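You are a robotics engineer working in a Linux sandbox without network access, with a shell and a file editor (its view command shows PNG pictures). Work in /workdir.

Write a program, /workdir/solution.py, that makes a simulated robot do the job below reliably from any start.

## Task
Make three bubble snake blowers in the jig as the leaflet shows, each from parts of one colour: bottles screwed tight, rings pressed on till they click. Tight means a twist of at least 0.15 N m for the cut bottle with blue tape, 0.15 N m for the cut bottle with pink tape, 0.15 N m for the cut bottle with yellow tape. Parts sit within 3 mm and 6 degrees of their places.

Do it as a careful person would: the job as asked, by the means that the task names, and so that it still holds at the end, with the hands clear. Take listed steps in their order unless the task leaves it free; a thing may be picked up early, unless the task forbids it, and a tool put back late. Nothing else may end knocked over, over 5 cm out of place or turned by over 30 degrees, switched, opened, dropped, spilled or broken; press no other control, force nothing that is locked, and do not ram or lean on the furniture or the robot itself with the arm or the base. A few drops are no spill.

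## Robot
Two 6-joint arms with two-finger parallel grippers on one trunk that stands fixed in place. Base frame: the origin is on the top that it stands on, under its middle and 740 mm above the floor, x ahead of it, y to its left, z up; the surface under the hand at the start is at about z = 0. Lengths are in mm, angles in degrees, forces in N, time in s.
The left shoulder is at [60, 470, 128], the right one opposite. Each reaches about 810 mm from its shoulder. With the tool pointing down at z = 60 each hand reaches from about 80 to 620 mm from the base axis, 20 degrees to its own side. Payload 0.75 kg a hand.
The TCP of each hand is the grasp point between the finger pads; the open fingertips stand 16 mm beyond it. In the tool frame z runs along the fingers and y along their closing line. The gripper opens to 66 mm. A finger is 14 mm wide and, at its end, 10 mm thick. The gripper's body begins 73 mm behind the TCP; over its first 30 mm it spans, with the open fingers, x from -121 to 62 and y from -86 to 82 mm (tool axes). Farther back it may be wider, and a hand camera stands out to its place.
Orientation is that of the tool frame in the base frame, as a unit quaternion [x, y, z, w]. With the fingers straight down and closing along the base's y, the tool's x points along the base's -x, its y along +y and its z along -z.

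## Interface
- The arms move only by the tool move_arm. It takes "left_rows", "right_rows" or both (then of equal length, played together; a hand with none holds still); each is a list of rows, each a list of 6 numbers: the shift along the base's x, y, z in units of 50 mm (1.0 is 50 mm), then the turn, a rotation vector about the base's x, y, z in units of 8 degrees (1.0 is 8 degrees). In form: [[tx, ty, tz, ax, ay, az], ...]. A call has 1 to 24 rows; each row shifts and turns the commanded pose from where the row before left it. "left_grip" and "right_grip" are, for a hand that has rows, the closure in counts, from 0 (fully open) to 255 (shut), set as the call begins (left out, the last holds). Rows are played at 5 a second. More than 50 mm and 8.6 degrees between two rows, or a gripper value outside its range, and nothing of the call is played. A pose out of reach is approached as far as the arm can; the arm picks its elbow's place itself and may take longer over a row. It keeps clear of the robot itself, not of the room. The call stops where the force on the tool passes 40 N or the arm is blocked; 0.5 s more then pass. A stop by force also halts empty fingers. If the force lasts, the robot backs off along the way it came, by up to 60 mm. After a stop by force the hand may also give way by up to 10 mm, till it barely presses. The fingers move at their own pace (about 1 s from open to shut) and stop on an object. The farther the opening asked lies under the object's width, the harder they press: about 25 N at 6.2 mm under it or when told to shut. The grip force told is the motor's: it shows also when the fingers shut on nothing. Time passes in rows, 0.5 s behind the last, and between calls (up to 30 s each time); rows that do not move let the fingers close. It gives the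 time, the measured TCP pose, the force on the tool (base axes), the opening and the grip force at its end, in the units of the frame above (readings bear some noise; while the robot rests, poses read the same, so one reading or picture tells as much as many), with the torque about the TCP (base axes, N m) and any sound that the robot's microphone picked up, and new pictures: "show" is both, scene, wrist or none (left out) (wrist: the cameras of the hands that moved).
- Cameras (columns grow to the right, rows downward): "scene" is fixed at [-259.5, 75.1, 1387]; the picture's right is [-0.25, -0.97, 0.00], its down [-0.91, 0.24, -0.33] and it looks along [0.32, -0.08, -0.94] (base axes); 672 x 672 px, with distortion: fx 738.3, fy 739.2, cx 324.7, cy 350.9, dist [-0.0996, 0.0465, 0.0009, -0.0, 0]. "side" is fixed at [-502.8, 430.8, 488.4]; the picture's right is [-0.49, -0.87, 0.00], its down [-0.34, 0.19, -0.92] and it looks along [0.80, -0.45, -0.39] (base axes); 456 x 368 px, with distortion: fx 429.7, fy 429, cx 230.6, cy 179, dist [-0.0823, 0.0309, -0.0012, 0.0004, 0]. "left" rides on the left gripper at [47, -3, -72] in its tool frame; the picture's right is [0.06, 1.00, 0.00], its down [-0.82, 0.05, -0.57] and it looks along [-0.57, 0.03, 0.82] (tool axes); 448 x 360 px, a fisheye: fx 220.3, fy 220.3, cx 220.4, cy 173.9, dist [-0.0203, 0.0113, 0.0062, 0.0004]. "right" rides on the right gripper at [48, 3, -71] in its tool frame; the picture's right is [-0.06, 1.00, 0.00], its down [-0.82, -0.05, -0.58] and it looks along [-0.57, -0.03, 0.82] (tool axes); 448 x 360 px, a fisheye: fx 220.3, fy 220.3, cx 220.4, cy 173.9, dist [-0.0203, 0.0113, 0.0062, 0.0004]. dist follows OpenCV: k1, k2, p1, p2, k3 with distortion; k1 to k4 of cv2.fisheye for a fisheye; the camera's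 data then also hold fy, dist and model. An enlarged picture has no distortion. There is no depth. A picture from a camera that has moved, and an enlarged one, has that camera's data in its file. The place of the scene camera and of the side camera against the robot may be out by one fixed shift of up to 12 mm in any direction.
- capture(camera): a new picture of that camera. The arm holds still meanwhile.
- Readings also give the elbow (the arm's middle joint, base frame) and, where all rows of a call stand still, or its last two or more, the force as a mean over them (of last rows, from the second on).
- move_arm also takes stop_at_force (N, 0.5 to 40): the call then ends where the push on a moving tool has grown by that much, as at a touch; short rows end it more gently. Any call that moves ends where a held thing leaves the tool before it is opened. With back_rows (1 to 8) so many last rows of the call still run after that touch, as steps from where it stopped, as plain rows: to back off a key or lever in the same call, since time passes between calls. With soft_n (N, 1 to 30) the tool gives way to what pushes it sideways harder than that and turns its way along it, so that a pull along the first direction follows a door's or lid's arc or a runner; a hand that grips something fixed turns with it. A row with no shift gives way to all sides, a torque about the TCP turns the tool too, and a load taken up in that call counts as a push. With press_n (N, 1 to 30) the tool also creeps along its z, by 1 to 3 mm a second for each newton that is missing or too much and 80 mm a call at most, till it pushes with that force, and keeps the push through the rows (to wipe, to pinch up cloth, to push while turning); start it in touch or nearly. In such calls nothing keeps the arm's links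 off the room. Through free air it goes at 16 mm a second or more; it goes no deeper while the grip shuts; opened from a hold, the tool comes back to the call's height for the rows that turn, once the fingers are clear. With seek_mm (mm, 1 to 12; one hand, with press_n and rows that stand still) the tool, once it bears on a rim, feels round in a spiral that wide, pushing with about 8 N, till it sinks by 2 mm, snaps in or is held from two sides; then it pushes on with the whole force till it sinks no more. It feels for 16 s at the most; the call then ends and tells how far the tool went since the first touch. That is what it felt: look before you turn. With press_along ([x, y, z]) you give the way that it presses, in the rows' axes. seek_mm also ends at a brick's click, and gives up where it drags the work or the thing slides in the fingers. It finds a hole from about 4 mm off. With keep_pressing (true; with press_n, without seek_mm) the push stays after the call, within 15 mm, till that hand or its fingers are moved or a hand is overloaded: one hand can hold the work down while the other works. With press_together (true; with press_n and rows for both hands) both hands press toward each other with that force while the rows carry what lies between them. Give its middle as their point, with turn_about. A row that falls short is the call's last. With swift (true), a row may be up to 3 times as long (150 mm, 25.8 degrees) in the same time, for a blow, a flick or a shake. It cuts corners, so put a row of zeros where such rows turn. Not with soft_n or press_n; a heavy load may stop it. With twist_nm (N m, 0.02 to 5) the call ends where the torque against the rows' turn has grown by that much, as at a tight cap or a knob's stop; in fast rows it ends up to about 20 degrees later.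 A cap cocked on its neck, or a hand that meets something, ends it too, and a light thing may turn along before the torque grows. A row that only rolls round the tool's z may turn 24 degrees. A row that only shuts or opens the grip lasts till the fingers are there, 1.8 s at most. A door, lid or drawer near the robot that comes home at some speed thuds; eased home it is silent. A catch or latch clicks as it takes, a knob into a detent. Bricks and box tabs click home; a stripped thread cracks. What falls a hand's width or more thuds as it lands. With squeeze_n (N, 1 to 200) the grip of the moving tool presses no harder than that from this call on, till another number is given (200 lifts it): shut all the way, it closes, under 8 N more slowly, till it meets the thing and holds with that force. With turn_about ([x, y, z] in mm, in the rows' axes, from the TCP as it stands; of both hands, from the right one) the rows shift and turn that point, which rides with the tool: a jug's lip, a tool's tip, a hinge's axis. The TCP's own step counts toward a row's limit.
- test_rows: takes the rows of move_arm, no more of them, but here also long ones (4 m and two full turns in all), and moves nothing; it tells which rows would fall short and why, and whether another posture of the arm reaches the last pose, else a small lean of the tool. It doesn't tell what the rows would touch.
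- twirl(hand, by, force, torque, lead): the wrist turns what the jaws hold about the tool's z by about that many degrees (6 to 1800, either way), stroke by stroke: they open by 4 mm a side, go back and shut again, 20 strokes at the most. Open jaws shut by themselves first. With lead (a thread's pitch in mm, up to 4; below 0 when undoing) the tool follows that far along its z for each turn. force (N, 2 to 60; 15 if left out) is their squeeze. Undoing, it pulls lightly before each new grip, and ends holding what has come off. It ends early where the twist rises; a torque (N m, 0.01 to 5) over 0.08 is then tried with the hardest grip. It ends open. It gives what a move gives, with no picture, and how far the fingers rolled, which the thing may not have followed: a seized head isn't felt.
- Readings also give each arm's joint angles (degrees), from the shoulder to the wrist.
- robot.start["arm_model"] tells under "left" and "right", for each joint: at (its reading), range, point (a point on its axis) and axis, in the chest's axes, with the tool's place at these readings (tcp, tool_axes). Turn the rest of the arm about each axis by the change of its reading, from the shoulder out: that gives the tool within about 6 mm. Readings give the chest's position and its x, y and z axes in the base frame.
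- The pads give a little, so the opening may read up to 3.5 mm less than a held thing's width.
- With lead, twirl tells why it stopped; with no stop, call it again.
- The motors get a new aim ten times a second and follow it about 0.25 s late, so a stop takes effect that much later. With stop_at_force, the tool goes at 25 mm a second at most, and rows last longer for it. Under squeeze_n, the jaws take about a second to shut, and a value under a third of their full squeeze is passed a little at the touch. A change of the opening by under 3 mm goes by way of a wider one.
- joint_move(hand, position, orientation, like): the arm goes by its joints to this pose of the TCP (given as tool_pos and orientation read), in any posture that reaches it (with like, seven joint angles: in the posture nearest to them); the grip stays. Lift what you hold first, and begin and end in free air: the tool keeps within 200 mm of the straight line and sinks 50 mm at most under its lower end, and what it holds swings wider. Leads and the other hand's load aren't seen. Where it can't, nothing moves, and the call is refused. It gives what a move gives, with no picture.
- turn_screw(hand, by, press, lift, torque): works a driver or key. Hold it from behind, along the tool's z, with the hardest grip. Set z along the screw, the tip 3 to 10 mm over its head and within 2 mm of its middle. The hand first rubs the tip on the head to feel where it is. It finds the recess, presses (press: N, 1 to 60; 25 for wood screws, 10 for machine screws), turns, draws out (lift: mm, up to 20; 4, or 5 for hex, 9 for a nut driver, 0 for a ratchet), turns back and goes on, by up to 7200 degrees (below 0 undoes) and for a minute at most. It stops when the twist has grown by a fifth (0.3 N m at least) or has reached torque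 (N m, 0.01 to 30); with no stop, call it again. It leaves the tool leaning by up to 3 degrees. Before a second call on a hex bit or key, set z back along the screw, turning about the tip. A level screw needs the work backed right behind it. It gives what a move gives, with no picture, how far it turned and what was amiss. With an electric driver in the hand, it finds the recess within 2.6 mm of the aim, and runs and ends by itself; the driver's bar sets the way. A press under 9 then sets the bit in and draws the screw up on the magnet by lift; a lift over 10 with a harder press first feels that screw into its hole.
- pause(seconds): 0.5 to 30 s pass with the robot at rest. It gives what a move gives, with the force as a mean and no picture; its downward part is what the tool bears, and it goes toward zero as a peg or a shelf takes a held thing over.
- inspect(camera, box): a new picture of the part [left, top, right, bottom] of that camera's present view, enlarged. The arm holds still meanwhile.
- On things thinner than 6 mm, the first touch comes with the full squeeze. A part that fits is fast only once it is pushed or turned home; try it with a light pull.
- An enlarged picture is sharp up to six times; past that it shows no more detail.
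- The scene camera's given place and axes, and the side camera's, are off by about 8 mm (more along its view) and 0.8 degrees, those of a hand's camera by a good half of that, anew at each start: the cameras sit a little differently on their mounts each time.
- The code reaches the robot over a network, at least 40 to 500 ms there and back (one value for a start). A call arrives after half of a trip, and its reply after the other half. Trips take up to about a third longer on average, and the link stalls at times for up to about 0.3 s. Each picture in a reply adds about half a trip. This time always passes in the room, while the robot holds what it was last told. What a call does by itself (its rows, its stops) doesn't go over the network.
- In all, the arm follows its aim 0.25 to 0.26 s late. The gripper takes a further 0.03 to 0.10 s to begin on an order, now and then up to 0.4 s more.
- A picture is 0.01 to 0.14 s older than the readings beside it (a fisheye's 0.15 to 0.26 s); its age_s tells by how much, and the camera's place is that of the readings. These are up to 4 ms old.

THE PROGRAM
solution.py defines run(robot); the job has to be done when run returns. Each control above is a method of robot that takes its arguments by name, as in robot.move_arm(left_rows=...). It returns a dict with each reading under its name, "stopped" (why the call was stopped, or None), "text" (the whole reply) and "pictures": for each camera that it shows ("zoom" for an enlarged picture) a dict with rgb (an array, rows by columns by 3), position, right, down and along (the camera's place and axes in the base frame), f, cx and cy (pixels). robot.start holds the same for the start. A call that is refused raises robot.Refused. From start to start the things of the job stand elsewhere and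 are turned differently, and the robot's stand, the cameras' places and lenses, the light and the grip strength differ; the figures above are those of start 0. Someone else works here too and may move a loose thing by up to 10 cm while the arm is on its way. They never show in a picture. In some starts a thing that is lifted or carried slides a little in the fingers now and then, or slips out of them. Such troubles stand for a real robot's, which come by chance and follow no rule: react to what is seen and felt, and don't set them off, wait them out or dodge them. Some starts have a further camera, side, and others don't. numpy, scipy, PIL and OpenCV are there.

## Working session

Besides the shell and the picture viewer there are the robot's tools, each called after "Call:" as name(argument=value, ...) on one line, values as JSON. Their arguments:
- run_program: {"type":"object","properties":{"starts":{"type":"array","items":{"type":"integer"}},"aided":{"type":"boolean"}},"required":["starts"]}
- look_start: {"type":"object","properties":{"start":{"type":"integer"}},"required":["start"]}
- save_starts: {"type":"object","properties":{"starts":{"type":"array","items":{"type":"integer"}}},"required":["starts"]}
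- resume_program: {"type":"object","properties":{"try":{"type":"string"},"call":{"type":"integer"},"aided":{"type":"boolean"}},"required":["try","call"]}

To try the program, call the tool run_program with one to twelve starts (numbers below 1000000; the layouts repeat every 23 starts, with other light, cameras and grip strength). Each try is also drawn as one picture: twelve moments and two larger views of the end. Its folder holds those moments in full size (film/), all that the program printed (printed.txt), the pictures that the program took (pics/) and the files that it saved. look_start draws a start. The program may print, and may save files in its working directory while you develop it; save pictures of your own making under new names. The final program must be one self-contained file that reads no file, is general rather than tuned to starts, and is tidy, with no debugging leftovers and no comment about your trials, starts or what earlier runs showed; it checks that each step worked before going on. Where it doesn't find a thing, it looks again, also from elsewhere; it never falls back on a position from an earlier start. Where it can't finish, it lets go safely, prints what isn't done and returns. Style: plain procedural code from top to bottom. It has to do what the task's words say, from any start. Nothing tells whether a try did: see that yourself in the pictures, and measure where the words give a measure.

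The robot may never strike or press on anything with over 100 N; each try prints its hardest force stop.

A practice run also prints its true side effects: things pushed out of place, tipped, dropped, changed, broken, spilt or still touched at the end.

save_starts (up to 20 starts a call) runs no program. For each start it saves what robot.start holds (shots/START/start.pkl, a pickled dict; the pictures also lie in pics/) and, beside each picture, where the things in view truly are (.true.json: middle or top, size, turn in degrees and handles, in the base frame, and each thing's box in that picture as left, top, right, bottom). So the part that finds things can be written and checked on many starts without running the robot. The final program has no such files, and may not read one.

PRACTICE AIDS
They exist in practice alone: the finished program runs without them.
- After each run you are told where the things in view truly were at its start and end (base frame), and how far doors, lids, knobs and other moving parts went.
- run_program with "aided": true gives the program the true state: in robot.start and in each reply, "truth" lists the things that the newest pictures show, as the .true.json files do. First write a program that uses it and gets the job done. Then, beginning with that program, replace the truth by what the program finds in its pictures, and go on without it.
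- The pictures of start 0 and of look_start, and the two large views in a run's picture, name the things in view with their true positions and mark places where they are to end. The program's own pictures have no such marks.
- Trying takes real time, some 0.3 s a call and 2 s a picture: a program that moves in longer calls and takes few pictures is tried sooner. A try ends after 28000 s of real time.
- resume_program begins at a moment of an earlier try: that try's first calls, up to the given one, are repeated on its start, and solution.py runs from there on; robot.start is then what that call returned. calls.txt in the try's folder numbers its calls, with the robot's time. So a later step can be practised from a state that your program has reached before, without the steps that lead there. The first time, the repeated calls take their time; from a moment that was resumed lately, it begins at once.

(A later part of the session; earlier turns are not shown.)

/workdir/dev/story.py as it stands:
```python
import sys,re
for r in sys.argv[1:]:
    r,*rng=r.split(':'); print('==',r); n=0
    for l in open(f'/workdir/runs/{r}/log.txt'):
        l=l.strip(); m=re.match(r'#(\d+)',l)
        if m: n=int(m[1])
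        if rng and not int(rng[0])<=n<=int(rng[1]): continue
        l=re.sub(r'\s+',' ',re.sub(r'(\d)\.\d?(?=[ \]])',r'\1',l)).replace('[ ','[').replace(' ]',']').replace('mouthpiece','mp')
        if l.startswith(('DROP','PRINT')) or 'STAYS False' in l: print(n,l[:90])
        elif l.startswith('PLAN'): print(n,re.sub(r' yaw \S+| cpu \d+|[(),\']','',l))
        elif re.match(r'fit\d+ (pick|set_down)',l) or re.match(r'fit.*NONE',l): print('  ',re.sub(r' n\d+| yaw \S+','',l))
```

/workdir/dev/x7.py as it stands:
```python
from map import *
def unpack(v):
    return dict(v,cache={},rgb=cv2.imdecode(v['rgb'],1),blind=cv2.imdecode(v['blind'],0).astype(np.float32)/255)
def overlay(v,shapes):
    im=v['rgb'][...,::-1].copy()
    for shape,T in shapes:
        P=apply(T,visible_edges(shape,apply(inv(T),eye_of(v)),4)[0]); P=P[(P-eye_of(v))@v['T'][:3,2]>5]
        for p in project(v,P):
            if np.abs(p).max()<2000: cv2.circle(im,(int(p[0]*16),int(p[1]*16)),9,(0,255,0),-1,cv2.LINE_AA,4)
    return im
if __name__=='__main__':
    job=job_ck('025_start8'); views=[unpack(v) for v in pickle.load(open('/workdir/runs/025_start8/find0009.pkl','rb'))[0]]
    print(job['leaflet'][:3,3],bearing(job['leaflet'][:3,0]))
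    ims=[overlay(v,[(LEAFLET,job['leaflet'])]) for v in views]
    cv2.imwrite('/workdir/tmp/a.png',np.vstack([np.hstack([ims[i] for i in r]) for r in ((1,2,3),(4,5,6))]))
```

```bash
cd /workdir; cat src/i_skills*
```

```text
# ---------------------------------------------------------------- looking closely

def camera_of(arm):
    return forward(arm['hand'], arm['q']) @ arm['on_tool'] @ arm['mount']


def outline_of(thing):
    """Solids that hold a whole thing."""
    return [tube(50, 116, 24, ''), tube(0, 50, 14, '', top=24)] if thing['part'][0] == 'bottle' else SHAPES[thing['part']]


def zoom(job, arm, point, radius):
    """The hand camera's enlarged view of what lies within radius of a point, once the arm has come to rest."""
    drive(job, {arm['hand']: []}, touching=True)
    lens = dict(arm['lens'], T=camera_of(arm))
    size = np.array(lens['blind'].shape[::-1])
    half = np.clip(radius * scale_at(lens, point), 35, size.min() / 2 - 1)
    centre = np.clip(project(lens, point), half, size - 1 - half)
    reply = job['robot'].inspect(camera=arm['hand'], box=[int(edge) for edge in np.r_[centre - half, centre + half]])
    view = hand_view(arm, arm['reply'], reply['pictures']['zoom'])
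    arm['on_tool'] = view['on_tool']
    mask_fingers(arm, view)
    return view


def behind(shape, T):
    """A test for the points that a shape hides."""
    return lambda view, X: first_hit(shape, apply(inv(T), eye_of(view)), apply(inv(T), X), -.3)[0] < .99


def behind_bearer(kind, seat):
    """A test for the points of a part at its seat that its socket or its cup hides."""
    if kind not in ('mouthpiece', 'valve'):
        return None
    return behind(SOCKET if kind == 'mouthpiece' else shape_of('mouthpiece', ''), seat @ shift(z=-SEATS[kind]))


def around(T, distance):
    """A pose and four more to either side of it."""
    return [T] + [shift(*point) @ T for point in circle(distance, 0, 4)]


def right_way_round(view, T):
    """A hood's pose, told from its turned-over twin: its top is rough cloth, its inside smooth."""
    facing = unit(eye_of(view) - T[:3, 3]) @ T[:3, 2]
    near = T if facing > 0 else turned_over('hood', T)
    pixels = project(view, apply(near, np.vstack([circle(radius, 22, 3 * radius) for radius in range(4, 21, 2)])))
    seen = shown(view, pixels)
    if abs(facing) < .4 or seen.mean() < .4:
        return T
    fine, coarse = (np.log(blurred(view, round(size * scale_at(view, T[:3, 3]), 1)).max(-1) + 20) for size in (.2, .7))
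    return near if np.median(np.abs(sample(fine - coarse, pixels))[seen]) > .018 else turned_over('hood', near)


def find_closely(job, arm, part, starts, spread, hidden=None, least=.34):
    """The pose of a part that is near one of the start poses, or None if it is not there."""
    shape, ribbed = SHAPES[part], part[0] == 'bottle'
    middle, extent = (UP * 85, 30) if ribbed else middle_of(shape)
    view = zoom(job, arm, apply(starts[0], middle), 1.1 * extent + 11)
    if arm['held'] and arm['held']['part'] != part:
        mask_out(view, outline_of(arm['held']), arm['held']['T'], 3)
    best, merit = None, least
    for start in starts:
        for reach in (6, 3):
            T, support = fit([view], shape + RIBS * ribbed, start, spread, reach, hidden)
            match = overlap(view, shape, T)[0]
            score = max(2.5 * support, (match + 2.5 * support) / 2) if ribbed else (match + support) / 2
            if score > merit:
                best, merit = T, score + .02
        if merit > .68:
            break
    return right_way_round(view, best) if part[0] == 'hood' and best is not None else best


def measure_in_hand(job, arm):
    """Find how the held part lies in the fingers, between which it may have slid or swung; False if it isn't seen."""
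    drive(job, {arm['hand']: []}, touching=True)
    thing, tool = arm['held'], tool_of(arm)
    x, y, z = tool[:3, :3].T
    slides = [(0, 0, 0), (0, 8, 0), (0, -8, 0), (7, 0, 0), (-7, 0, 0)] + [(0, 0, angle) for angle in (9, -9, 17, -17, 26, -26)]
    starts = [nudge(thing['T'], np.r_[a * x + b * z, angle * y], apply(tool, PADS)) for a, b, angle in slides]
    axes = np.kron(np.eye(2), tool[:3, :3])

    def dented(_, X):
        return norm(X[:, None] - apply(tool, [[0, 24, 8], [0, -24, 8]]), axis=-1).min(1) < 24

    spread = axes @ np.diag(np.square([3, 2, 3, 1, 2.5, 3])) @ axes.T
    T = find_closely(job, arm, thing['part'], starts, spread, dented if thing['part'][0] == 'bottle' else None)
    if not holding(arm):
        raise RuntimeError('the %s has slipped out of the fingers' % name_of(thing))
    if T is not None:
        thing['T'], arm['grip'] = T, inv(tool_of(arm)) @ T
    return T is not None


# ---------------------------------------------------------------- picking up and putting down

SQUEEZES = {'mouthpiece': 20, 'valve': 12, 'bottle': 10, 'hood': 12, 'ring': 20}


def name_of(thing):
    return '%s %s' % thing['part'][::-1]


def holding(arm):
    return arm['held'] is not None and -7 < arm['width'] - arm['span'] < 2.5


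def lose(job, arm, thing):
    """Note that a thing's place is no longer known."""
    forget(job, thing)
    job['lost'] = arm, centre_of(thing)


def take_hold(job, arm, thing, span):
    arm.update(held=thing, span=span, grip=inv(tool_of(arm)) @ thing['T'])
    set_fingers(job, arm, 0, SQUEEZES[thing['part'][0]])
    if not holding(arm):
        raise RuntimeError('the fingers did not close on the %s' % name_of(thing))


def pick(job, move):
    """Look at a thing from just above and lift it; False if it has shifted so far that the move needs new thought."""
    arm, thing = move['arm'], move['thing']
    kind, planned = thing['part'][0], thing['T']
    send_home(job, other_arm(job, arm))
    set_fingers(job, arm, opening_for(move['width']))
    travel(job, arm, shift(z=RISES[kind]) @ planned @ move['grasp'])
    spread = [5, 5, 2, .3, .3, 5] if lean(planned) < 1e-3 else [5, 5, 2, 3, 3, 3]
    T = find_closely(job, arm, thing['part'], around(planned, 8), spread)
    if T is None:
        lose(job, arm, thing)
        raise RuntimeError('the %s is not where it was' % name_of(thing))
    tool = T @ move['grasp']
    if norm(tool[:3, 3] - (planned @ move['grasp'])[:3, 3]) > 9 or T[:3, 2] @ planned[:3, 2] < 0:
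        thing['T'] = tidied(T)
        return False
    thing['T'] = T
    settle(job, arm, shift(z=RISES[kind] - 12) @ tool, within=3)
    settle(job, arm, tool, within=1.3)
    if norm(tool_of(arm)[:3, 3] - tool[:3, 3]) > 5:
        lift(job, arm, RISES[kind])
        raise RuntimeError('the fingers did not get down round the %s' % name_of(thing))
    take_hold(job, arm, thing, move['width'])
    lift(job, arm, RISES[kind])
    return True


def lift(job, arm, height):
    """Raise the hand straight up, by as much of the height as it reaches."""
    goals = [shift(z=share * height) @ tool_of(arm) for share in (1, .8, .6, .4)]
    glide(job, arm, next((goal for goal in goals if joints_for(arm, goal) is not None), goals[-1]), 8)


def let_go(job, arm):
    """Ease off, open the fingers and lift the hand."""
    kind = arm['held']['part'][0]
    drive(job, {arm['hand']: [arm['q']]}, touching=True)
    arm['held'] = None
    set_fingers(job, arm, min(66, max(arm['span'], arm['width']) + 12))
    lift(job, arm, RISES[kind])


def bring_over(job, arm, seat):
    """Take the held part over its seat and measure it there; False if it isn't seen."""
    travel(job, arm, shift(z=RISES[arm['held']['part'][0]] - 2) @ seat @ inv(arm['grip']))
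    return measure_in_hand(job, arm)


def hold_over(job, arm, seat, height):
    settle(job, arm, shift(z=height) @ seat @ inv(arm['grip']), arm['grip'][:3, 3])


def height_over(arm, seat):
    return arm['held']['T'][2, 3] - seat[2, 3]


def lower(job, arm, seat, height):
    """Aim the held part at a height over its seat; gives the height it has got to."""
    glide(job, arm, shift(z=height) @ seat @ inv(arm['grip']), 3, touching=True)
    return height_over(arm, seat)


def set_down(job, arm, place):
    """Put the held part on the table, and look where it has come to rest."""
    thing = arm['held']
    bring_over(job, arm, place)
    hold_over(job, arm, place, 10)
    for height in (3, -3):
        lower(job, arm, place, height)
    place = shift(*(thing['T'] - place)[:2, 3], -lowest(thing['part'][0], place)) @ place
    let_go(job, arm)
    T = find_closely(job, arm, thing['part'], around(place, 8), [5, 5, 2, 1, 1, 4])
    if T is None:
        lose(job, arm, thing)
    else:
        thing['T'] = tidied(T)


# ---------------------------------------------------------------- screwing a bottle in

ROLL = 140  # how far the wrist rolls to either side
PRESS = dict(press_n=4, press_along=[0, 0, -1])  # keeps the mouthpiece down in its socket


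def roll_left(hand, q):
    """How far the wrist can still roll clockwise."""
    return ROLL + SIDE[hand] * q[5]


def twist_of(arm):
    """The torque against a clockwise turn of the hand."""
    return -read_pose(arm['reply'], arm['hand'])[:3, 2] @ arm['reply'][arm['hand'] + '_ft_torque']


def upright_at(arm, point, angle=0.):
    """The pose of the upright hand with its pads at a point, turned clockwise by an angle."""
    return pointing(point, bearing(-tool_of(arm)[:3, 0]) - angle) @ shift(*-PADS)


def turn(job, arm, seat, angle, step, **options):
    """Turn the hand clockwise about the axis of a seat, at its present height."""
    point = np.r_[seat[:2, 3], apply(tool_of(arm), PADS)[2]]
    angles = np.linspace(0, angle, int(np.ceil(abs(angle) / step)) + 1)[1:]
    return drive(job, {arm['hand']: [reaching(arm, upright_at(arm, point, a)) for a in angles]}, **options)


def open_wide(job, arm):
    """Opening ends the push of a pressing hand, and with it the aim's lead."""
    arm['held'] = None
    set_fingers(job, arm, 62)
    arm['lead'] = np.zeros(6)


def wind_back(job, arm, bottle, seat):
    """Take a new grip on the bottle with the wrist at the start of its roll."""
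    point = apply(seat, UP * (GRIP_HEIGHTS['bottle'] + 2))
    open_wide(job, arm)
    glide(job, arm, upright_at(arm, point + 12 * UP))
    turn(job, arm, seat, roll_left(arm['hand'], arm['q']) - 2 * ROLL, 8)
    settle(job, arm, upright_at(arm, point), within=1.5)
    bottle['T'] = seat
    take_hold(job, arm, bottle, arm['span'])


def tighten(job, arm, seat):
    """Turn on in small steps; True once the twist has twice been well over what is asked.

    The light squeeze lets the fingers slip before the thread would strip."""
    twists = [0.]
    while len(twists) < 9 and roll_left(arm['hand'], arm['q']) > -14:
        turn(job, arm, seat, 2, 1, **PRESS)
        twists.append(twist_of(arm))
        if min(twists[-2:]) > .2:
            return True
    return False


def screw(job, arm, seat):
    """Turn the held bottle down its thread, stroke by stroke, till it is tight."""
    bottle, turned = arm['held'], 0.
    for _ in range(30):
        if roll_left(arm['hand'], arm['q']) < 12:
            wind_back(job, arm, bottle, seat)
        before = roll_left(arm['hand'], arm['q'])
        reply = turn(job, arm, seat, min(before, 100), 5, twist_nm=.2, **PRESS)
        tight = (reply['stopped'] or twist_of(arm) > .15) and tighten(job, arm, seat)
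        turned += before - roll_left(arm['hand'], arm['q'])
        if tight or turned > 1400:
            break
    print('%s: turned by %.0f degrees, to a twist of %.2f N m' % (name_of(bottle), turned, twist_of(arm)))
    return bool(tight)


# ---------------------------------------------------------------- fitting a part

# heights over the seat: where a part is still free, what the hand then aims at in turn, and where the part is home
ENTRIES = {'mouthpiece': 25, 'valve': 19, 'bottle': 29, 'hood': 25, 'ring': 16}
AIMS = {'mouthpiece': (11, 1, -3, -7), 'valve': (8, 1, -3), 'bottle': (12, 3, -2), 'hood': (12, 0, -5), 'ring': (6, 0, -4, -9, -16)}
HOME = {'mouthpiece': 4, 'valve': 7, 'bottle': 9, 'hood': 5, 'ring': 3}
OFFSETS = [(0, 0), (1.3, 0), (-1.3, 0), (0, 1.3), (0, -1.3)]  # of the aim in one attempt after another


def sighting_places(job, arm, goal):
    """Joint angles from which the hand camera sees past the held part to its goal, the best first."""
    held, room = arm['held'], room_gauge(job, arm)
    lens = dict(arm['lens'], T=camera_of(arm), on_tool=arm['on_tool'], width=arm['width'], blind=0 * arm['lens']['blind'])
    mask_fingers(arm, lens)
    mask_out(lens, outline_of(held), held['T'], 3)
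    rim, camera, options = apply(goal, circle(28, 15, 20)), inv(held['T']) @ lens['T'], []
    for distance, rise in itertools.product((20, 35, 50), (15, 30, 55)):
        for offset in circle(distance, ENTRIES[held['part'][0]] + rise, 12):
            T = shift(*offset) @ goal
            share = shown(lens, project(dict(lens, T=T @ camera), rim)).mean()
            options.append(((distance + rise) / 400 - share, joints_for(arm, T @ inv(arm['grip']))))
    return (q for _, q in sorted(options, key=lambda option: option[0]) if q is not None and q[2] > 35 and room(q) > 8)


def sight_seat(job, arm, colour, goal, attempt):
    """Look past the held part at what it goes onto; gives its seat as this hand finds it."""
    kind = arm['held']['part'][0]
    bearer, base = placed(job, BEARERS.get(kind), colour), goal @ shift(z=-SEATS[kind])
    for q in itertools.islice(sighting_places(job, arm, goal), attempt, attempt + 15, 5):
        travel(job, arm, q)
        if bearer:
            T = find_closely(job, arm, bearer['part'], around(bearer['T'], 5), [4, 4, 2, .3, .3, 3],
                             behind_bearer(bearer['part'][0], bearer['T']))
        else:
            view = zoom(job, arm, goal[:3, 3] + UP * 20, 44)
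            mask_out(view, outline_of(arm['held']), arm['held']['T'], 3)
            fits = [fit([view], SOCKET, start, [4, 4, 2, .2, .2, .4], 4) for start in around(base, 5)]
            T = max(((T, support) for T, support in fits if support > .15), key=lambda f: f[1], default=[None])[0]
        if T is not None:
            return shift(*(T - base)[:3, 3]) @ goal
    raise RuntimeError('the place for the %s is not to be seen' % name_of(arm['held']))


def push_home(job, arm, seat):
    """Lower the held part onto its seat, without leaning on it where it catches; gives whether it went home."""
    kind, job['heard'] = arm['held']['part'][0], ''
    for aim in AIMS[kind]:
        height = lower(job, arm, seat, aim)
        clicked = 'snap' in job['heard'] or 'click' in job['heard']
        if clicked if kind == 'ring' else aim < 4 and height < HOME[kind]:
            return True
        if height > max(HOME[kind] + 2, aim + (2.5 if push_of(arm) > FRICTION else 8)):
            break
    return False


def grip_serves(job, move, seat):
    """Whether the held part still lies about as it was picked up, or else the hand has room to make up for it."""
    arm, thing = move['arm'], move['thing']
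    if norm(rotvec((arm['grip'] @ move['grasp'])[:3, :3])) < 8:
        return True
    points = place_for(job, thing, seat, move['socket'])['points']
    return strain(arm, thing['part'][0], arm['span'], seat @ inv(arm['grip']), points) < 30


def install(job, move):
    """Fit the held part to its blower, and check it."""
    arm, thing, colour, goal = move['arm'], move['thing'], move['socket'], move['goal']
    kind = thing['part'][0]
    if kind == 'bottle':
        goal = goal @ spin(2 * ROLL - roll_left(arm['hand'], reaching(arm, goal @ move['grasp'])))
    for attempt, offset in enumerate(OFFSETS):
        seat = sight_seat(job, arm, colour, goal, attempt)
        thing['bound'] = colour, seat
        aim = shift(*levelled(tool_of(arm))[:2, :2] @ offset) @ seat
        if not bring_over(job, arm, aim) or not grip_serves(job, move, aim):
            raise RuntimeError('the %s has shifted in the fingers' % name_of(thing))
        hold_over(job, arm, aim, ENTRIES[kind])
        if push_home(job, arm, aim) and (kind != 'bottle' or screw(job, arm, seat)):
            break
        lift(job, arm, RISES[kind] - height_over(arm, seat))
    else:
        raise RuntimeError('the %s does not go home' % name_of(thing))
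    if kind == 'bottle':
        open_wide(job, arm)
        lift(job, arm, 55)
    else:
        let_go(job, arm)
    thing['T'] = goal
    if not stays_at(job, arm, thing, seat) and kind not in ('bottle', 'ring'):
        raise RuntimeError('the %s does not sit right' % name_of(thing))
    thing['socket'] = colour


def stays_at(job, arm, thing, seat):
    """Look whether a thing that was let go of is at its seat; if it seems not to be, look again from elsewhere."""
    tool, middle = tool_of(arm), centre_of(dict(thing, T=seat))
    for angle in (0, 50, -50):
        if angle:
            travel(job, arm, vantage(job, arm, nudge(tool, np.r_[15 * UP, angle * UP], middle), middle))
        T = find_closely(job, arm, thing['part'], around(seat, 4), [3, 3, 1.5, 1, 1, 4],
                         behind_bearer(thing['part'][0], seat), least=.28)
        sight = unit(middle - camera_of(arm)[:3, 3])
        if T is not None and norm(np.cross(centre_of(dict(thing, T=T)) - middle, sight)) < 4.5:
            return True
    return False
```

```bash
cd /workdir; cat src/j_job* dev/inject.py dev/harness.py build.py; cat INJECT
```

```text
# ---------------------------------------------------------------- the job

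def put_away(job, arm):
    """Put the held part down at the free place that suits its grip best."""
    thing, options = arm['held'], []
    kind = thing['part'][0]
    if room_gauge(job, arm)(arm['q']) < 5:
        lift(job, arm, RISES[kind])
    for place in itertools.chain(*resting_places(job, thing)):
        for rise, heading in itertools.product((0, 8), HEADINGS):
            T = shift(z=rise) @ place['T'] @ spin(heading)
            options.append((strain(arm, kind, arm['span'], T @ inv(arm['grip']), place['points']) + lean(T) / 9 + rise, T))
    cost, T = min(options, key=lambda option: option[0])
    if np.isinf(cost):
        raise RuntimeError('no place to put the %s down' % name_of(thing))
    set_down(job, arm, T)


def look_after(job, arm, thing):
    """Look whether a part that has left the fingers fell into its seat. Only a valve is then as good as fitted."""
    colour, seat = thing.pop('bound', (None, None))
    lose(job, arm, thing)
    let_go(job, arm)
    if colour and norm((seat - thing['T'])[:2, 3]) < 25 and stays_at(job, arm, thing, seat):
        thing.update(T=seat_of(job, thing['part'][0], colour), socket=colour if thing['part'][0] == 'valve' else None)
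        job.update(things=job['things'] + [thing], lost=None, upset=False)


def free_hands(job):
    for arm in job['arms'].values():
        if holding(arm):
            put_away(job, arm)
        elif arm['held']:
            look_after(job, arm, arm['held'])


def open_steps(job):
    """What is not yet done of the leaflet's earliest unfinished step."""
    steps = ([(kind, colour) for colour in SOCKETS if not placed(job, kind, colour)] for kind in PROFILES)
    return next(filter(None, steps), [])


def advance(job):
    """Put right what a mishap has left, then move one part."""
    free_hands(job)
    if job['lost'] or job['upset'] or any(part_for(*step) in missing(job) for step in open_steps(job)):
        search(job)
    move = plan(job, open_steps(job))
    if np.isinf(move['cost']):
        job['upset'] = True
        raise RuntimeError('no way to fit a %s' % open_steps(job)[0][0])
    poses = [T @ move['grasp'] for T in (move['thing']['T'], move['goal'])]
    try:
        if not pick(job, move):
            return
        if move['socket']:
            install(job, move)
        else:
            set_down(job, move['arm'], move['goal'])
    except RuntimeError:
        move['arm']['failed'] += poses
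        raise


def assemble(job):
    """Work through the leaflet till all is done, or the same trouble keeps coming back."""
    troubles = []
    for _ in range(70):
        try:
            advance(job)
        except (RuntimeError, job['robot'].Refused) as trouble:
            print(trouble)
            troubles.append(str(trouble))
        if not open_steps(job) or troubles and troubles.count(troubles[-1]) > 3:
            return


def clear_hands(job):
    for step in (free_hands, free_hands, go_home):
        try:
            step(job)
        except (RuntimeError, job['robot'].Refused) as trouble:
            print(trouble)


def run(robot):
    job = new_job(robot)
    survey(job)
    assemble(job)
    clear_hands(job)
    undone = ['%s %s' % (colour, kind) for kind in PROFILES for colour in SOCKETS if not placed(job, kind, colour)]
    print('Not done: ' + ', '.join(undone) if undone else 'All three blowers are assembled.')
BUDGET = {'mouthpiece': 3, 'valve': 3}; STOP_AFTER = 'valve'
exec(open('/workdir/INJECT').read())
RNG = None
_travel = travel
def travel(job, arm, goal, **options):
    global RNG
    RNG = RNG or np.random.default_rng(int(abs(job['robot'].start['left_tool_pos'][0]) * 10) + SEED)
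    who = sys._getframe(1).f_code.co_name; thing = arm['held']
    if thing and who in ('sight_seat', 'bring_over') and BUDGET.get(thing['part'][0], 0) > 0 and RNG.random() < (.55 if who == 'sight_seat' else .4):
        BUDGET[thing['part'][0]] -= 1
        path = route(job, arm, goal if np.ndim(goal) == 1 else reaching(arm, goal)); n = int(RNG.integers(len(path) // 3, len(path) + 1))
        if n: drive(job, {arm['hand']: path[:n]})
        log('DROP', name_of(thing), who, thing['T'][:3, 3].round())
        drive(job, {arm['hand']: path[n:n + 2]}, **{arm['hand'] + '_grip': int(max(0, 255 * (1 - (arm['span'] + 14) / 66)))}, squeeze_n=200)
        set_fingers(job, arm, 0, 12); job['upset'] = True
        raise RuntimeError('the held thing left the tool %d' % sum(BUDGET.values()))
    return _travel(job, arm, goal, **options)
_open_steps = open_steps
def open_steps(job):
    steps = _open_steps(job)
    return [] if steps and list(PROFILES).index(steps[0][0]) > list(PROFILES).index(STOP_AFTER) else steps
import pickle, time, sys, os, traceback
np.set_printoptions(precision=1, suppress=True, linewidth=220)
LOG = None; SPY = None
def log(*a):
    global LOG
    LOG = LOG or open('log.txt', 'w')
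    _print(*a, file=LOG, flush=True)
_print = print
def print(*a):
    log('PRINT', *a)
    if not str(a[0]).endswith('N m'): _print('%.0fs' % SPY.t, *a)
def show_T(T): return '%s lean %s yaw %.1f' % (T[:3, 3], np.degrees(T[:2, 2]), bearing(T[:2, 0]))
class Spy:
    def __init__(s, robot, n=0):
        global SPY
        s.r, s.n, s.start, s.Refused, s.truth, s.pics, s.t = robot, n, robot.start, robot.Refused, [], 0, 0; SPY = s
    def __getattr__(s, name):
        f = getattr(s.r, name)
        def call(**kw):
            r = f(**kw); s.n += 1
            who = sys._getframe(1); chain = []
            while who and len(chain) < 4 and who.f_code.co_name != 'run':
                if who.f_code.co_name not in ('drive', 'wrapped', 'glide'): chain.append(who.f_code.co_name)
                who = who.f_back
            hands = [h for h in SIDE if h + '_rows' in kw or kw.get('hand') == h]
            args = {k: (len(v) if k.endswith('_rows') and isinstance(v, list) else v) for k, v in kw.items() if v != 'none' and k not in ('hand', 'press_along', 'box')}
            out = ''.join(' | %s F%s Tq%s w%.1f g%.0f' % (np.array(r[h + '_tool_pos']), np.array(r[h + '_contact_force']).round().astype(int), r[h + '_ft_torque'], r[h + '_gripper_width'], r[h + '_grip_force']) for h in hands)
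            more = {k: v for k, v in r.items() if not k.startswith(('left', 'right', 'chest', 'stopped')) and k not in ('t', 'pictures', 'truth', 'text', 'taken') and 'times; it' not in k}
            s.t = r.get('t', s.t); s.pics += len(r.get('pictures') or ())
            log('#%d %.0fs' % (s.n, s.t), '<'.join(chain[:2]), name if name != 'move_arm' else '', ' '.join('%s=%s' % x for x in args.items()), out, 'STOP ' + r['stopped'][:110] if r.get('stopped') else '', more or '')
            if r.get('pictures'): s.truth = r.get('truth') or []
            return r
        return call
def checkpoint(job):
    robot = job['robot']; job['robot'] = None
    for arm in job['arms'].values(): arm['reply'] = {k: v for k, v in arm['reply'].items() if k != 'pictures'}; arm['lens'] = dict(arm['lens'], rgb=None, cache={}, blind=arm['lens']['blind'].astype(np.uint8))
    pickle.dump((job, robot.n), open('ck_%d.pkl' % robot.n, 'wb')); job['robot'] = robot
    log('CHECKPOINT call', robot.n)
def restore(robot, path):
    job, n = pickle.load(open(path, 'rb')); job['robot'] = Spy(robot, n)
    return job
def watch(name, describe, before=None):
    f = globals()[name]
    def wrapped(*a, **k):
        if before: before(*a, **k)
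        r = f(*a, **k); text = describe(r, *a, **k)
        if text: log('   ', text)
        return r
    globals()[name] = wrapped
def pack(view): return dict(view, cache={}, rgb=cv2.imencode('.png', view['rgb'])[1], blind=cv2.imencode('.png', (view['blind'] * 255).astype(np.uint8))[1])
def versus(part, T):
    mid = apply(T, [0, 0, height_of(part[0]) / 2])
    c = [t for t in SPY.truth if part[0] in t['name'] and (part[1] == 'orange' or part[1] in t['name'])]
    if not c: return ''
    t = min(c, key=lambda t: norm(mid - t['centre']))
    return 'TRUE %s tilt %d err %s' % (np.array(t['centre']).astype(int), t['tilt'], mid - t['centre'])
def overlay(view, shape, T, hidden, name):
    im = view['rgb'][..., ::-1].copy()
    P = apply(T, visible_edges(shape, apply(inv(T), eye_of(view)), 1.2)[0])
    if hidden: P = P[~hidden(view, P)]
    px = project(view, P)
    for p, ok in zip(px, shown(view, px)):
        if np.abs(p).max() < 2000: cv2.circle(im, (int(p[0] * 16), int(p[1] * 16)), 10, (0, 255, 0) if ok else (0, 0, 255), -1, cv2.LINE_AA, 4)
    cv2.imwrite(name + '.jpg', im, [cv2.IMWRITE_JPEG_QUALITY, 80])
FITS = []
def d_fit(r, views, shape, prior, spread, reach, hidden=None):
    if len(views) == 1 and views[0].get('model') != 'fisheye':
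        if FITS and FITS[0]['n'] != SPY.n: FITS.clear()
        FITS.append(dict(n=SPY.n, view=views[0], shape=shape, prior=prior, spread=spread, reach=reach, hidden=hidden, T=r[0], sup=r[1]))
        if shape is SOCKET and len(FITS) == 5: return report(max(FITS, key=lambda f: f['sup']), None, 'sight_seat', True)
def report(f, part, who, ok):
    name, T, prior = 'fit%04d' % SPY.n, f['T'], FITS[0]['prior']
    overlay(f['view'], f['shape'], T, f['hidden'], name)
    pickle.dump(dict(view=pack(f['view']), part=part, shape=None if part else f['shape'], prior=prior, starts=[g['prior'] for g in FITS if g['reach'] > 3], spread=f['spread'], reach=f['reach'], T=T, truth=SPY.truth, who=who, ok=ok), open(name + '.pkl', 'wb'))
    return '%s %s %s %s n%d sup %.2f match %.2f moved %s %s -> %s %s' % (name, who, '-'.join(part or ['socket']), 'ok' if ok else 'NONE', len(FITS), f['sup'], overlap(f['view'], SHAPES[part], T)[0] if part else 0, T[:3, 3] - prior[:3, 3], rotvec(T[:3, :3] @ prior[:3, :3].T), show_T(T), versus(part, T) if part else '')
def d_close(r, job, arm, part, *a, **k):
    return report(next((f for f in FITS if f['T'] is r), FITS[0] if r is None else dict(FITS[0], T=r)), part, sys._getframe(2).f_code.co_name, r is not None)
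watch('fit', d_fit)
watch('find_closely', d_close)
watch('settle', lambda r, job, arm, goal, point=(0, 0, 0), within=0: 'settle miss %s %s' % (apply(tool_of(arm), point) - apply(goal, point), rotvec(tool_of(arm)[:3, :3] @ goal[:3, :3].T)))
watch('travel', lambda r, job, arm, goal, **k: 'travel miss %s' % (tool_of(arm)[:3, 3] - (forward(arm['hand'], goal) @ shift(*tcp_offset(arm)) if np.ndim(goal) == 1 else goal)[:3, 3]))
watch('plan', lambda r, job, steps: 'PLAN none' if np.isinf(r['cost']) else 'PLAN %s at %s cost %.1f %s tilt %.0f socket %s -> %s cpu %.0f' % (r['thing']['part'], show_T(r['thing']['T']), r['cost'], r['arm']['hand'], 180 - lean(r['thing']['T'] @ r['grasp']), r['socket'], show_T(r['goal']), time.process_time()), lambda job, steps: checkpoint(job))
watch('lower', lambda r, job, arm, seat, h: 'lower to %.1f got %.1f off %s' % (h, r, arm['held']['T'][:2, 3] - seat[:2, 3]))
watch('turn', lambda r, job, arm, seat, *a, **k: 'turn left %.0f twist %.2f off %s' % (roll_left(arm['hand'], arm['q']), twist_of(arm), apply(tool_of(arm), PADS) - seat[:3, 3]))
watch('stays_at', lambda r, job, arm, thing, seat: 'STAYS %s %s' % (r, name_of(thing)))
def d_find(r, views, wanted, known, hints=()):
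    pickle.dump(([pack(v) for v in views], list(wanted), known, r), open('find%04d.pkl' % SPY.n, 'wb'))
    return 'FOUND of %d: ' % len(wanted) + '; '.join('%s %s l%.0f m%.2f' % (name_of(t), centre_of(t).round(), lean(t['T']), t['merit']) for t in r)
watch('find_parts', d_find)
watch('calibrate', lambda r, arms, views: 'calibrated %s %s' % (r, [a['offsets'] for a in arms.values()]))
_run = run
def run(robot):
    try:
        if os.path.exists('/workdir/RESUME'):
            job = restore(robot, open('/workdir/RESUME').read().strip()); assemble(job); clear_hands(job)
        else: _run(Spy(robot))
    except BaseException:
        log('CRASH', traceback.format_exc()); raise
import glob,sys
def source(): return ''.join(open(f).read() for f in sorted(glob.glob('/workdir/src/*.py')))
if __name__=='__main__':
    s=source().rstrip()+'\n'
    open('/workdir/dev/sol.py','w').write(s)
    if len(sys.argv)>1: open('/workdir/solution.py','w').write(s+''.join('\n\n'+open(f).read() for f in sys.argv[1:] if f!='final'))
SEED=0
```

```bash
cd /workdir; python3 dev/story.py 037_start54 | cut -c1-230 | head -90
```

```text
== 037_start54
9 PLAN mp blue at [201 316 -0] lean [0 0] cost 5 left tilt 15 socket blue -> [306 3 12] lean [0 0]
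   fit0014 pick mp-blue ok sup 0.58 match 0.94 moved [1 0 0] [0 -0 -1] -> [202 316 -0] lean [-0 -0] TRUE [200 318 22] tilt 0 err [2 -1 -0]
20 DROP blue mp sight_seat [251 229 139]
22 PRINT the held thing left the tool 5
36 PLAN mp pink at [332 194 -0] lean [0 0] cost 6 left tilt 30 socket pink -> [305 -101 12] lean [0 0]
   fit0041 pick mp-pink ok sup 0.52 match 0.92 moved [-0 -1 -0] [0 0 0] -> [332 193 -0] lean [0 -0] TRUE [331 196 22] tilt 0 err [1 -2 -0]
51 DROP pink mp sight_seat [357 86 153]
53 PRINT the held thing left the tool 4
77 PLAN mp yellow at [346 402 -0] lean [0 0] cost 10 left tilt 15 socket None -> [195 -75 0] lean [0 0]
   fit0082 pick mp-yellow ok sup 0.65 match 0.92 moved [0 0 0] [-0 -0 0] -> [346 403 -0] lean [-0 0] TRUE [343 404 22] tilt 0 err [3 -0 -0]
   fit0111 set_down mp-yellow ok sup 0.59 match 0.94 moved [-0 -0 -2] [0 -0 0] -> [192 -74 -2] lean [-0 -0] TRUE [191 -72 22] tilt 0 err [1 -2 -2]
111 PLAN mp yellow at [192 -74 -2] lean [0 0] cost 5 right tilt 15 socket yellow -> [305 -206 12] lean [0 0]
   fit0118 pick mp-yellow ok sup 0.60 match 0.96 moved [-1 2 0] [0 -0 -0] -> [191 -71 -2] lean [-0 -0] TRUE [191 -72 22] tilt 0 err [0 0 -2]
125 DROP yellow mp sight_seat [337 -197 53]
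127 PRINT the held thing left the tool 3
151 PLAN mp blue at [342 248 19] lean [-50 -26] cost 14 left tilt 0 socket None -> [383 420 22] lean [57 0]
   fit0157 pick mp-blue ok sup 0.59 match 0.95 moved [-0 -0 -0] [0 1 -0] -> [342 247 18] lean [-50 -26] TRUE [322 240 19] tilt 90 err [1 -2 -0]
   fit0182 set_down mp-blue ok sup 0.58 match 0.93 moved [-3 -1 -2] [0 -2 -0] -> [380 420 19] lean [57 -0] TRUE [400 421 19] tilt 90 err [2 -1 0]
203 PLAN mp blue at [381 419 18] lean [57 -0] cost 8 left tilt 43 socket blue -> [306 3 12] lean [0 0]
   fit0208 pick mp-blue ok sup 0.52 match 0.95 moved [-1 0 -0] [0 1 0] -> [379 420 17] lean [57 -0] TRUE [400 421 19] tilt 90 err [1 -1 -0]
254 PLAN mp yellow at [387 -174 19] lean [-12 46] cost 6 right tilt 28 socket yellow -> [305 -206 12] lean [0 0]
   fit0259 pick mp-yellow ok sup 0.15 match 0.74 moved [6 0 -5] [1 -0 3] -> [393 -173 13] lean [-15 44] TRUE [388 -152 22] tilt 180 err [-0 -4 4]
265 PRINT the fingers did not close on the yellow mp
296 PLAN none
296 PRINT no way to fit a mp
315 PLAN none
315 PRINT no way to fit a mp
334 PLAN none
334 PRINT no way to fit a mp
353 PLAN none
353 PRINT no way to fit a mp
353 PRINT Not done: pink mp, yellow mp, blue valve, pink valve, yellow valve, blue bottle, pin
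```

```bash
cd /workdir; python3 dev/story.py 037_start57 | cut -c1-230 | tail -50; echo; python3 dev/story.py 037_start64 | cut -c1-230 | tail -25
```

```text
== 037_start57
9 PLAN mp blue at [295 317 -3] lean [0 0] cost 5 left tilt 15 socket blue -> [302 106 11] lean [0 0]
   fit0014 pick mp-blue ok sup 0.59 match 0.91 moved [2 -0 1] [0 0 2] -> [298 316 -2] lean [0 -0] TRUE [299 318 22] tilt 0 err [-0 -1 -2]
20 DROP blue mp sight_seat [304 136 82]
22 PRINT the held thing left the tool 5
36 PLAN mp pink at [222 494 1] lean [0 0] cost 6 left tilt 30 socket pink -> [302 1 12] lean [0 0]
   fit0041 pick mp-pink ok sup 0.58 match 0.95 moved [-0 0 -2] [0 0 -0] -> [221 495 -1] lean [0 -0] TRUE [225 496 22] tilt 0 err [-3 -0 -1]
66 PLAN mp yellow at [242 407 -0] lean [0 0] cost 9 left tilt 0 socket None -> [120 120 0] lean [0 0]
   fit0071 pick mp-yellow ok sup 0.55 match 0.93 moved [0 -0 -2] [0 0 -0] -> [243 406 -2] lean [0 -0] TRUE [245 407 22] tilt 0 err [-1 -0 -2]
80 DROP yellow mp bring_over [205 202 52]
82 PRINT the held thing left the tool 4
96 PLAN mp yellow at [204 201 -0] lean [0 0] cost 9 right tilt 45 socket yellow -> [302 -103 12] lean [0 0]
   fit0101 pick mp-yellow ok sup 0.63 match 0.95 moved [0 7 -3] [0 0 -0] -> [204 209 -3] lean [0 -0] TRUE [207 202 22] tilt 0 err [-2 6 -3]
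113 DROP yellow mp sight_seat [327 -93 233]
115 PRINT the held thing left the tool 3
130 PLAN mp yellow at [381 -70 -9] lean [0 0] cost 5 right tilt 15 socket yellow -> [302 -103 12] lean [0 0]
   fit0135 pick mp-yellow ok sup 0.35 match 0.84 moved [2 -0 -3] [0 0 4] -> [384 -70 -12] lean [0 -0] TRUE [384 -75 22] tilt 180 err [0 3 -12]
146 PRINT the fingers did not close on the yellow mp
155 PLAN mp blue at [322 148 22] lean [25 50] cost 13 left tilt 23 socket blue -> [302 106 11] lean [0 0]
   fit0162 pick mp-blue ok sup 0.53 match 0.91 moved [0 -1 -0] [-0 -0 -0] -> [322 147 21] lean [25 50]
192 PLAN none
192 PRINT no way to fit a mp
204 PLAN none
204 PRINT no way to fit a mp
213 PLAN none
213 PRINT no way to fit a mp
222 PLAN none
222 PRINT no way to fit a mp
222 PRINT Not done: yellow mp, blue valve, pink valve, yellow valve, blue bottle, pink bottle,

283 PLAN valve orange at [117 137 -1] lean [0 0] cost 2 left tilt 0 socket blue -> [301 8 41] lean [-0 -0]
   fit0290 pick valve-orange ok sup 0.54 match 0.94 moved [2 -0 2] [-1 0 3] -> [119 137 0] lean [0 1] TRUE [123 137 13] tilt 0 err [-3 0 0]
323 PLAN valve orange at [224 165 1] lean [0 0] cost 4 left tilt 30 socket pink -> [302 -96 41] lean [-0 -0]
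   fit0328 pick valve-orange ok sup 0.48 match 0.93 moved [0 -0 0] [-0 0 0] -> [224 164 1] lean [0 0] TRUE [227 163 13] tilt 0 err [-2 1 1]
334 DROP orange valve sight_seat [293 -39 137]
336 PRINT the held thing left the tool 2
350 PLAN valve orange at [289 -39 12] lean [0 0] cost 2 right tilt 0 socket yellow -> [303 -201 41] lean [-0 -0]
   fit0355 pick valve-orange ok sup 0.42 match 0.94 moved [-2 -0 -1] [1 -0 0] -> [287 -39 11] lean [-0 -1] TRUE [293 -43 25] tilt 0 err [-5 2 -1]
377 PLAN valve orange at [232 266 0] lean [0 0] cost 6 left tilt 15 socket pink -> [302 -96 41] lean [-0 -0]
   fit0384 pick valve-orange ok sup 0.47 match 0.89 moved [3 1 -0] [-0 -0 1] -> [235 268 0] lean [-0 0] TRUE [239 265 13] tilt 0 err [-3 3 -0]
391 DROP orange valve sight_seat [258 -103 65]
393 PRINT the held thing left the tool 1
408 PLAN valve orange at [253 -105 13] lean [0 0] cost 2 right tilt 0 socket pink -> [302 -96 41] lean [-0 -0]
   fit0413 pick valve-orange ok sup 0.45 match 0.91 moved [-1 -0 -0] [0 -1 0] -> [252 -106 13] lean [-1 -0] TRUE [256 -108 27] tilt 0 err [-4 1 -1]
419 DROP orange valve sight_seat [325 -89 89]
421 PRINT the held thing left the tool 0
435 PLAN none
435 PRINT no way to fit a valve
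444 PLAN none
444 PRINT no way to fit a valve
453 PLAN none
453 PRINT no way to fit a valve
462 PLAN none
462 PRINT no way to fit a valve
462 PRINT Not done: pink valve, blue bottle, pink bottle, yellow bottle, blue hood, pink hood,
```

```bash
cd /workdir; cat dev/data.py dev/t20.py dev/story.py; ls runs/037_start54 | head -80 | tr '\n' ' '; grep -h FOUND runs/037_start54/log.txt | cut -c1-400 | tail -8
```

```text
from x7 import *
import glob,os
PREP=[1,3,4,6,7,9,11,13,15,19,20,21]
def views_of(name):
    if isinstance(name,int): return pickle.load(open(f'/workdir/tmp/prep{name}.pkl','rb'))[2]
    f=sorted(glob.glob(f'/workdir/runs/{name}/find*.pkl'))[0]
    return [unpack(v) for v in pickle.load(open(f,'rb'))[0]]
def layout_of(name): return name if isinstance(name,int) else int(name.split('start')[1])%23
SETS=PREP+[f'025_start{s}' for s in (0,2,3,5,8,10)]
def fits(pattern,kind=None,who=None):
    for f in sorted(glob.glob(f'/workdir/runs/{pattern}/fit*.pkl')):
        d=pickle.load(open(f,'rb'))
        if (kind is None or (d['part'] and d['part'][0]==kind)) and (who is None or d['who'] in who):
            d['view']=unpack(d['view']); d['name']=f.split('/')[-2][4:]+'/'+f[-8:-4]; yield d
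def true_of(d,T=None):
    part=d['part']; mid=apply(d['T'] if T is None else T,[0,0,height_of(part[0])/2])
    c=[t for t in d['truth'] if part[0] in t['name'] and (part[1]=='orange' or part[1] in t['name'])]
    t=min(c,key=lambda t:norm(mid-t['centre'])); return mid-t['centre'],t['tilt']
from t13 import *
import t13
for d in sorted(glob.glob('/workdir/runs/036*'))[int(sys.argv[1])::2]:
    vs,tr=pickle.load(open(d+'/after.pkl','rb')); views=[unpack(v) for v in vs]
    th=[]
    for t in tr:
        k=[k for k in PROFILES if k in t['name']]; c=[c for c in SOCKETS if c in t['name']]
        th.append(dict(t,part=(k[0] if k else 'peg',c[0] if c else 'orange')))
    t13.truth=lambda s: th
    t0=time.time(); found=find_parts(views,PARTS,[])
    print(d[-7:],'%.0fs'%(time.time()-t0),len(th),*rep(0,found,1.1),sep='\n   ',flush=True)
import sys,re
for r in sys.argv[1:]:
    r,*rng=r.split(':'); print('==',r); n=0
    for l in open(f'/workdir/runs/{r}/log.txt'):
        l=l.strip(); m=re.match(r'#(\d+)',l)
        if m: n=int(m[1])
        if rng and not int(rng[0])<=n<=int(rng[1]): continue
        l=re.sub(r'\s+',' ',re.sub(r'(\d)\.\d?(?=[ \]])',r'\1',l)).replace('[ ','[').replace(' ]',']').replace('mouthpiece','mp')
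        if l.startswith(('DROP','PRINT')) or 'STAYS False' in l: print(n,l[:90])
        elif l.startswith('PLAN'): print(n,re.sub(r' yaw \S+| cpu \d+|[(),\']','',l))
        elif re.match(r'fit\d+ (pick|set_down)',l) or re.match(r'fit.*NONE',l): print('  ',re.sub(r' n\d+| yaw \S+','',l))
calls.txt ck_111.pkl ck_151.pkl ck_203.pkl ck_254.pkl ck_296.pkl ck_315.pkl ck_334.pkl ck_353.pkl ck_36.pkl ck_77.pkl ck_9.pkl film film.png find0009.pkl find0036.pkl find0067.pkl find0077.pkl find0141.pkl find0151.pkl find0193.pkl find0203.pkl find0244.pkl find0254.pkl find0274.pkl find0286.pkl find0296.pkl find0305.pkl find0315.pkl find0324.pkl find0334.pkl find0343.pkl find0353.pkl fit0014.jpg fit0014.pkl fit0041.jpg fit0041.pkl fit0082.jpg fit0082.pkl fit0095.jpg fit0095.pkl fit0111.jpg fit0111.pkl fit0118.jpg fit0118.pkl fit0157.jpg fit0157.pkl fit0172.jpg fit0172.pkl fit0182.jpg fit0182.pkl fit0208.jpg fit0208.pkl fit0218.jpg fit0218.pkl fit0223.jpg fit0223.pkl fit0232.jpg fit0232.pkl fit0259.jpg fit0259.pkl log.txt pics printed.txt solution.py     FOUND of 14: yellow hood [ 187. -381.   11.] l0 m1.75; orange valve [273. 115.  12.] l0 m1.74; orange valve [337. 316.  12.] l0 m1.73; blue hood [ 95. -74.  10.] l0 m1.67; pink hood [207.  32.  11.] l0 m1.62; orange valve [530.  70.  14.] l0 m1.50; pink ring [ 359. -571.    5.] l0 m1.40; blue ring [ 227. -200.    7.] l0 m1.39; yellow ring [ 385. -153.    7.] l0 m1.29; blue bottle [137. 125.  6
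    FOUND of 14: yellow hood [ 187. -381.   11.] l0 m1.81; orange valve [336. 316.  13.] l0 m1.77; orange valve [273. 115.  12.] l0 m1.76; blue hood [ 95. -74.  10.] l0 m1.72; orange valve [530.  70.  13.] l0 m1.68; pink hood [206.  32.  11.] l0 m1.60; blue ring [ 227. -200.    6.] l0 m1.45; pink ring [ 358. -571.    6.] l0 m1.43; yellow ring [ 385. -153.    7.] l0 m1.33; pink mouthpiece [165.  12
    FOUND of 14: orange valve [273. 115.  12.] l0 m1.74; yellow hood [ 187. -381.   11.] l0 m1.74; orange valve [337. 316.  12.] l0 m1.72; blue hood [ 96. -74.  10.] l0 m1.67; pink hood [207.  33.  11.] l0 m1.62; orange valve [530.  70.  14.] l0 m1.53; blue ring [ 227. -200.    6.] l0 m1.38; pink ring [ 358. -570.    6.] l0 m1.38; yellow ring [ 384. -153.    7.] l0 m1.29; pink bottle [227. 232.  6
    FOUND of 14: yellow hood [ 187. -381.   11.] l0 m1.81; orange valve [337. 316.  12.] l0 m1.76; orange valve [273. 115.  11.] l0 m1.72; orange valve [530.  70.  13.] l0 m1.68; blue hood [ 95. -74.  10.] l0 m1.67; pink hood [206.  32.  11.] l0 m1.56; blue ring [ 227. -200.    6.] l0 m1.45; pink ring [ 358. -571.    7.] l0 m1.44; yellow ring [ 385. -153.    7.] l0 m1.34; pink mouthpiece [165.  11
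    FOUND of 14: orange valve [273. 115.  13.] l0 m1.73; orange valve [337. 316.  12.] l0 m1.73; yellow hood [ 187. -381.   10.] l0 m1.73; blue hood [ 95. -74.  10.] l0 m1.68; pink hood [207.  33.  10.] l0 m1.62; orange valve [530.  70.  14.] l0 m1.51; pink ring [ 358. -571.    6.] l0 m1.39; blue ring [ 227. -200.    6.] l0 m1.37; yellow ring [ 384. -153.    7.] l0 m1.28; pink bottle [228. 232.  6
    FOUND of 14: yellow hood [ 187. -381.   11.] l0 m1.81; orange valve [337. 316.  12.] l0 m1.77; orange valve [273. 115.  12.] l0 m1.76; blue hood [ 95. -74.  10.] l0 m1.73; orange valve [530.  70.  14.] l0 m1.67; pink hood [207.  33.  10.] l0 m1.59; blue ring [ 227. -200.    6.] l0 m1.46; pink ring [ 358. -570.    6.] l0 m1.44; yellow ring [ 384. -153.    7.] l0 m1.33; pink mouthpiece [165.  11
    FOUND of 14: orange valve [273. 115.  12.] l0 m1.73; orange valve [336. 316.  12.] l0 m1.72; yellow hood [ 187. -381.   11.] l0 m1.72; blue hood [ 95. -74.  10.] l0 m1.69; pink hood [207.  32.  11.] l0 m1.66; orange valve [530.  70.  14.] l0 m1.51; pink ring [ 358. -571.    6.] l0 m1.40; blue ring [ 227. -200.    7.] l0 m1.38; yellow ring [ 384. -153.    7.] l0 m1.29; pink mouthpiece [165.  12
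    FOUND of 14: yellow hood [ 187. -381.   11.] l0 m1.79; orange valve [336. 316.  13.] l0 m1.75; orange valve [273. 115.  12.] l0 m1.75; blue hood [ 95. -74.  10.] l0 m1.73; orange valve [530.  70.  14.] l0 m1.67; pink hood [207.  32.  10.] l0 m1.59; blue ring [ 227. -200.    6.] l0 m1.45; pink ring [ 358. -570.    7.] l0 m1.43; yellow ring [ 385. -153.    7.] l0 m1.32; pink mouthpiece [165.  12
```

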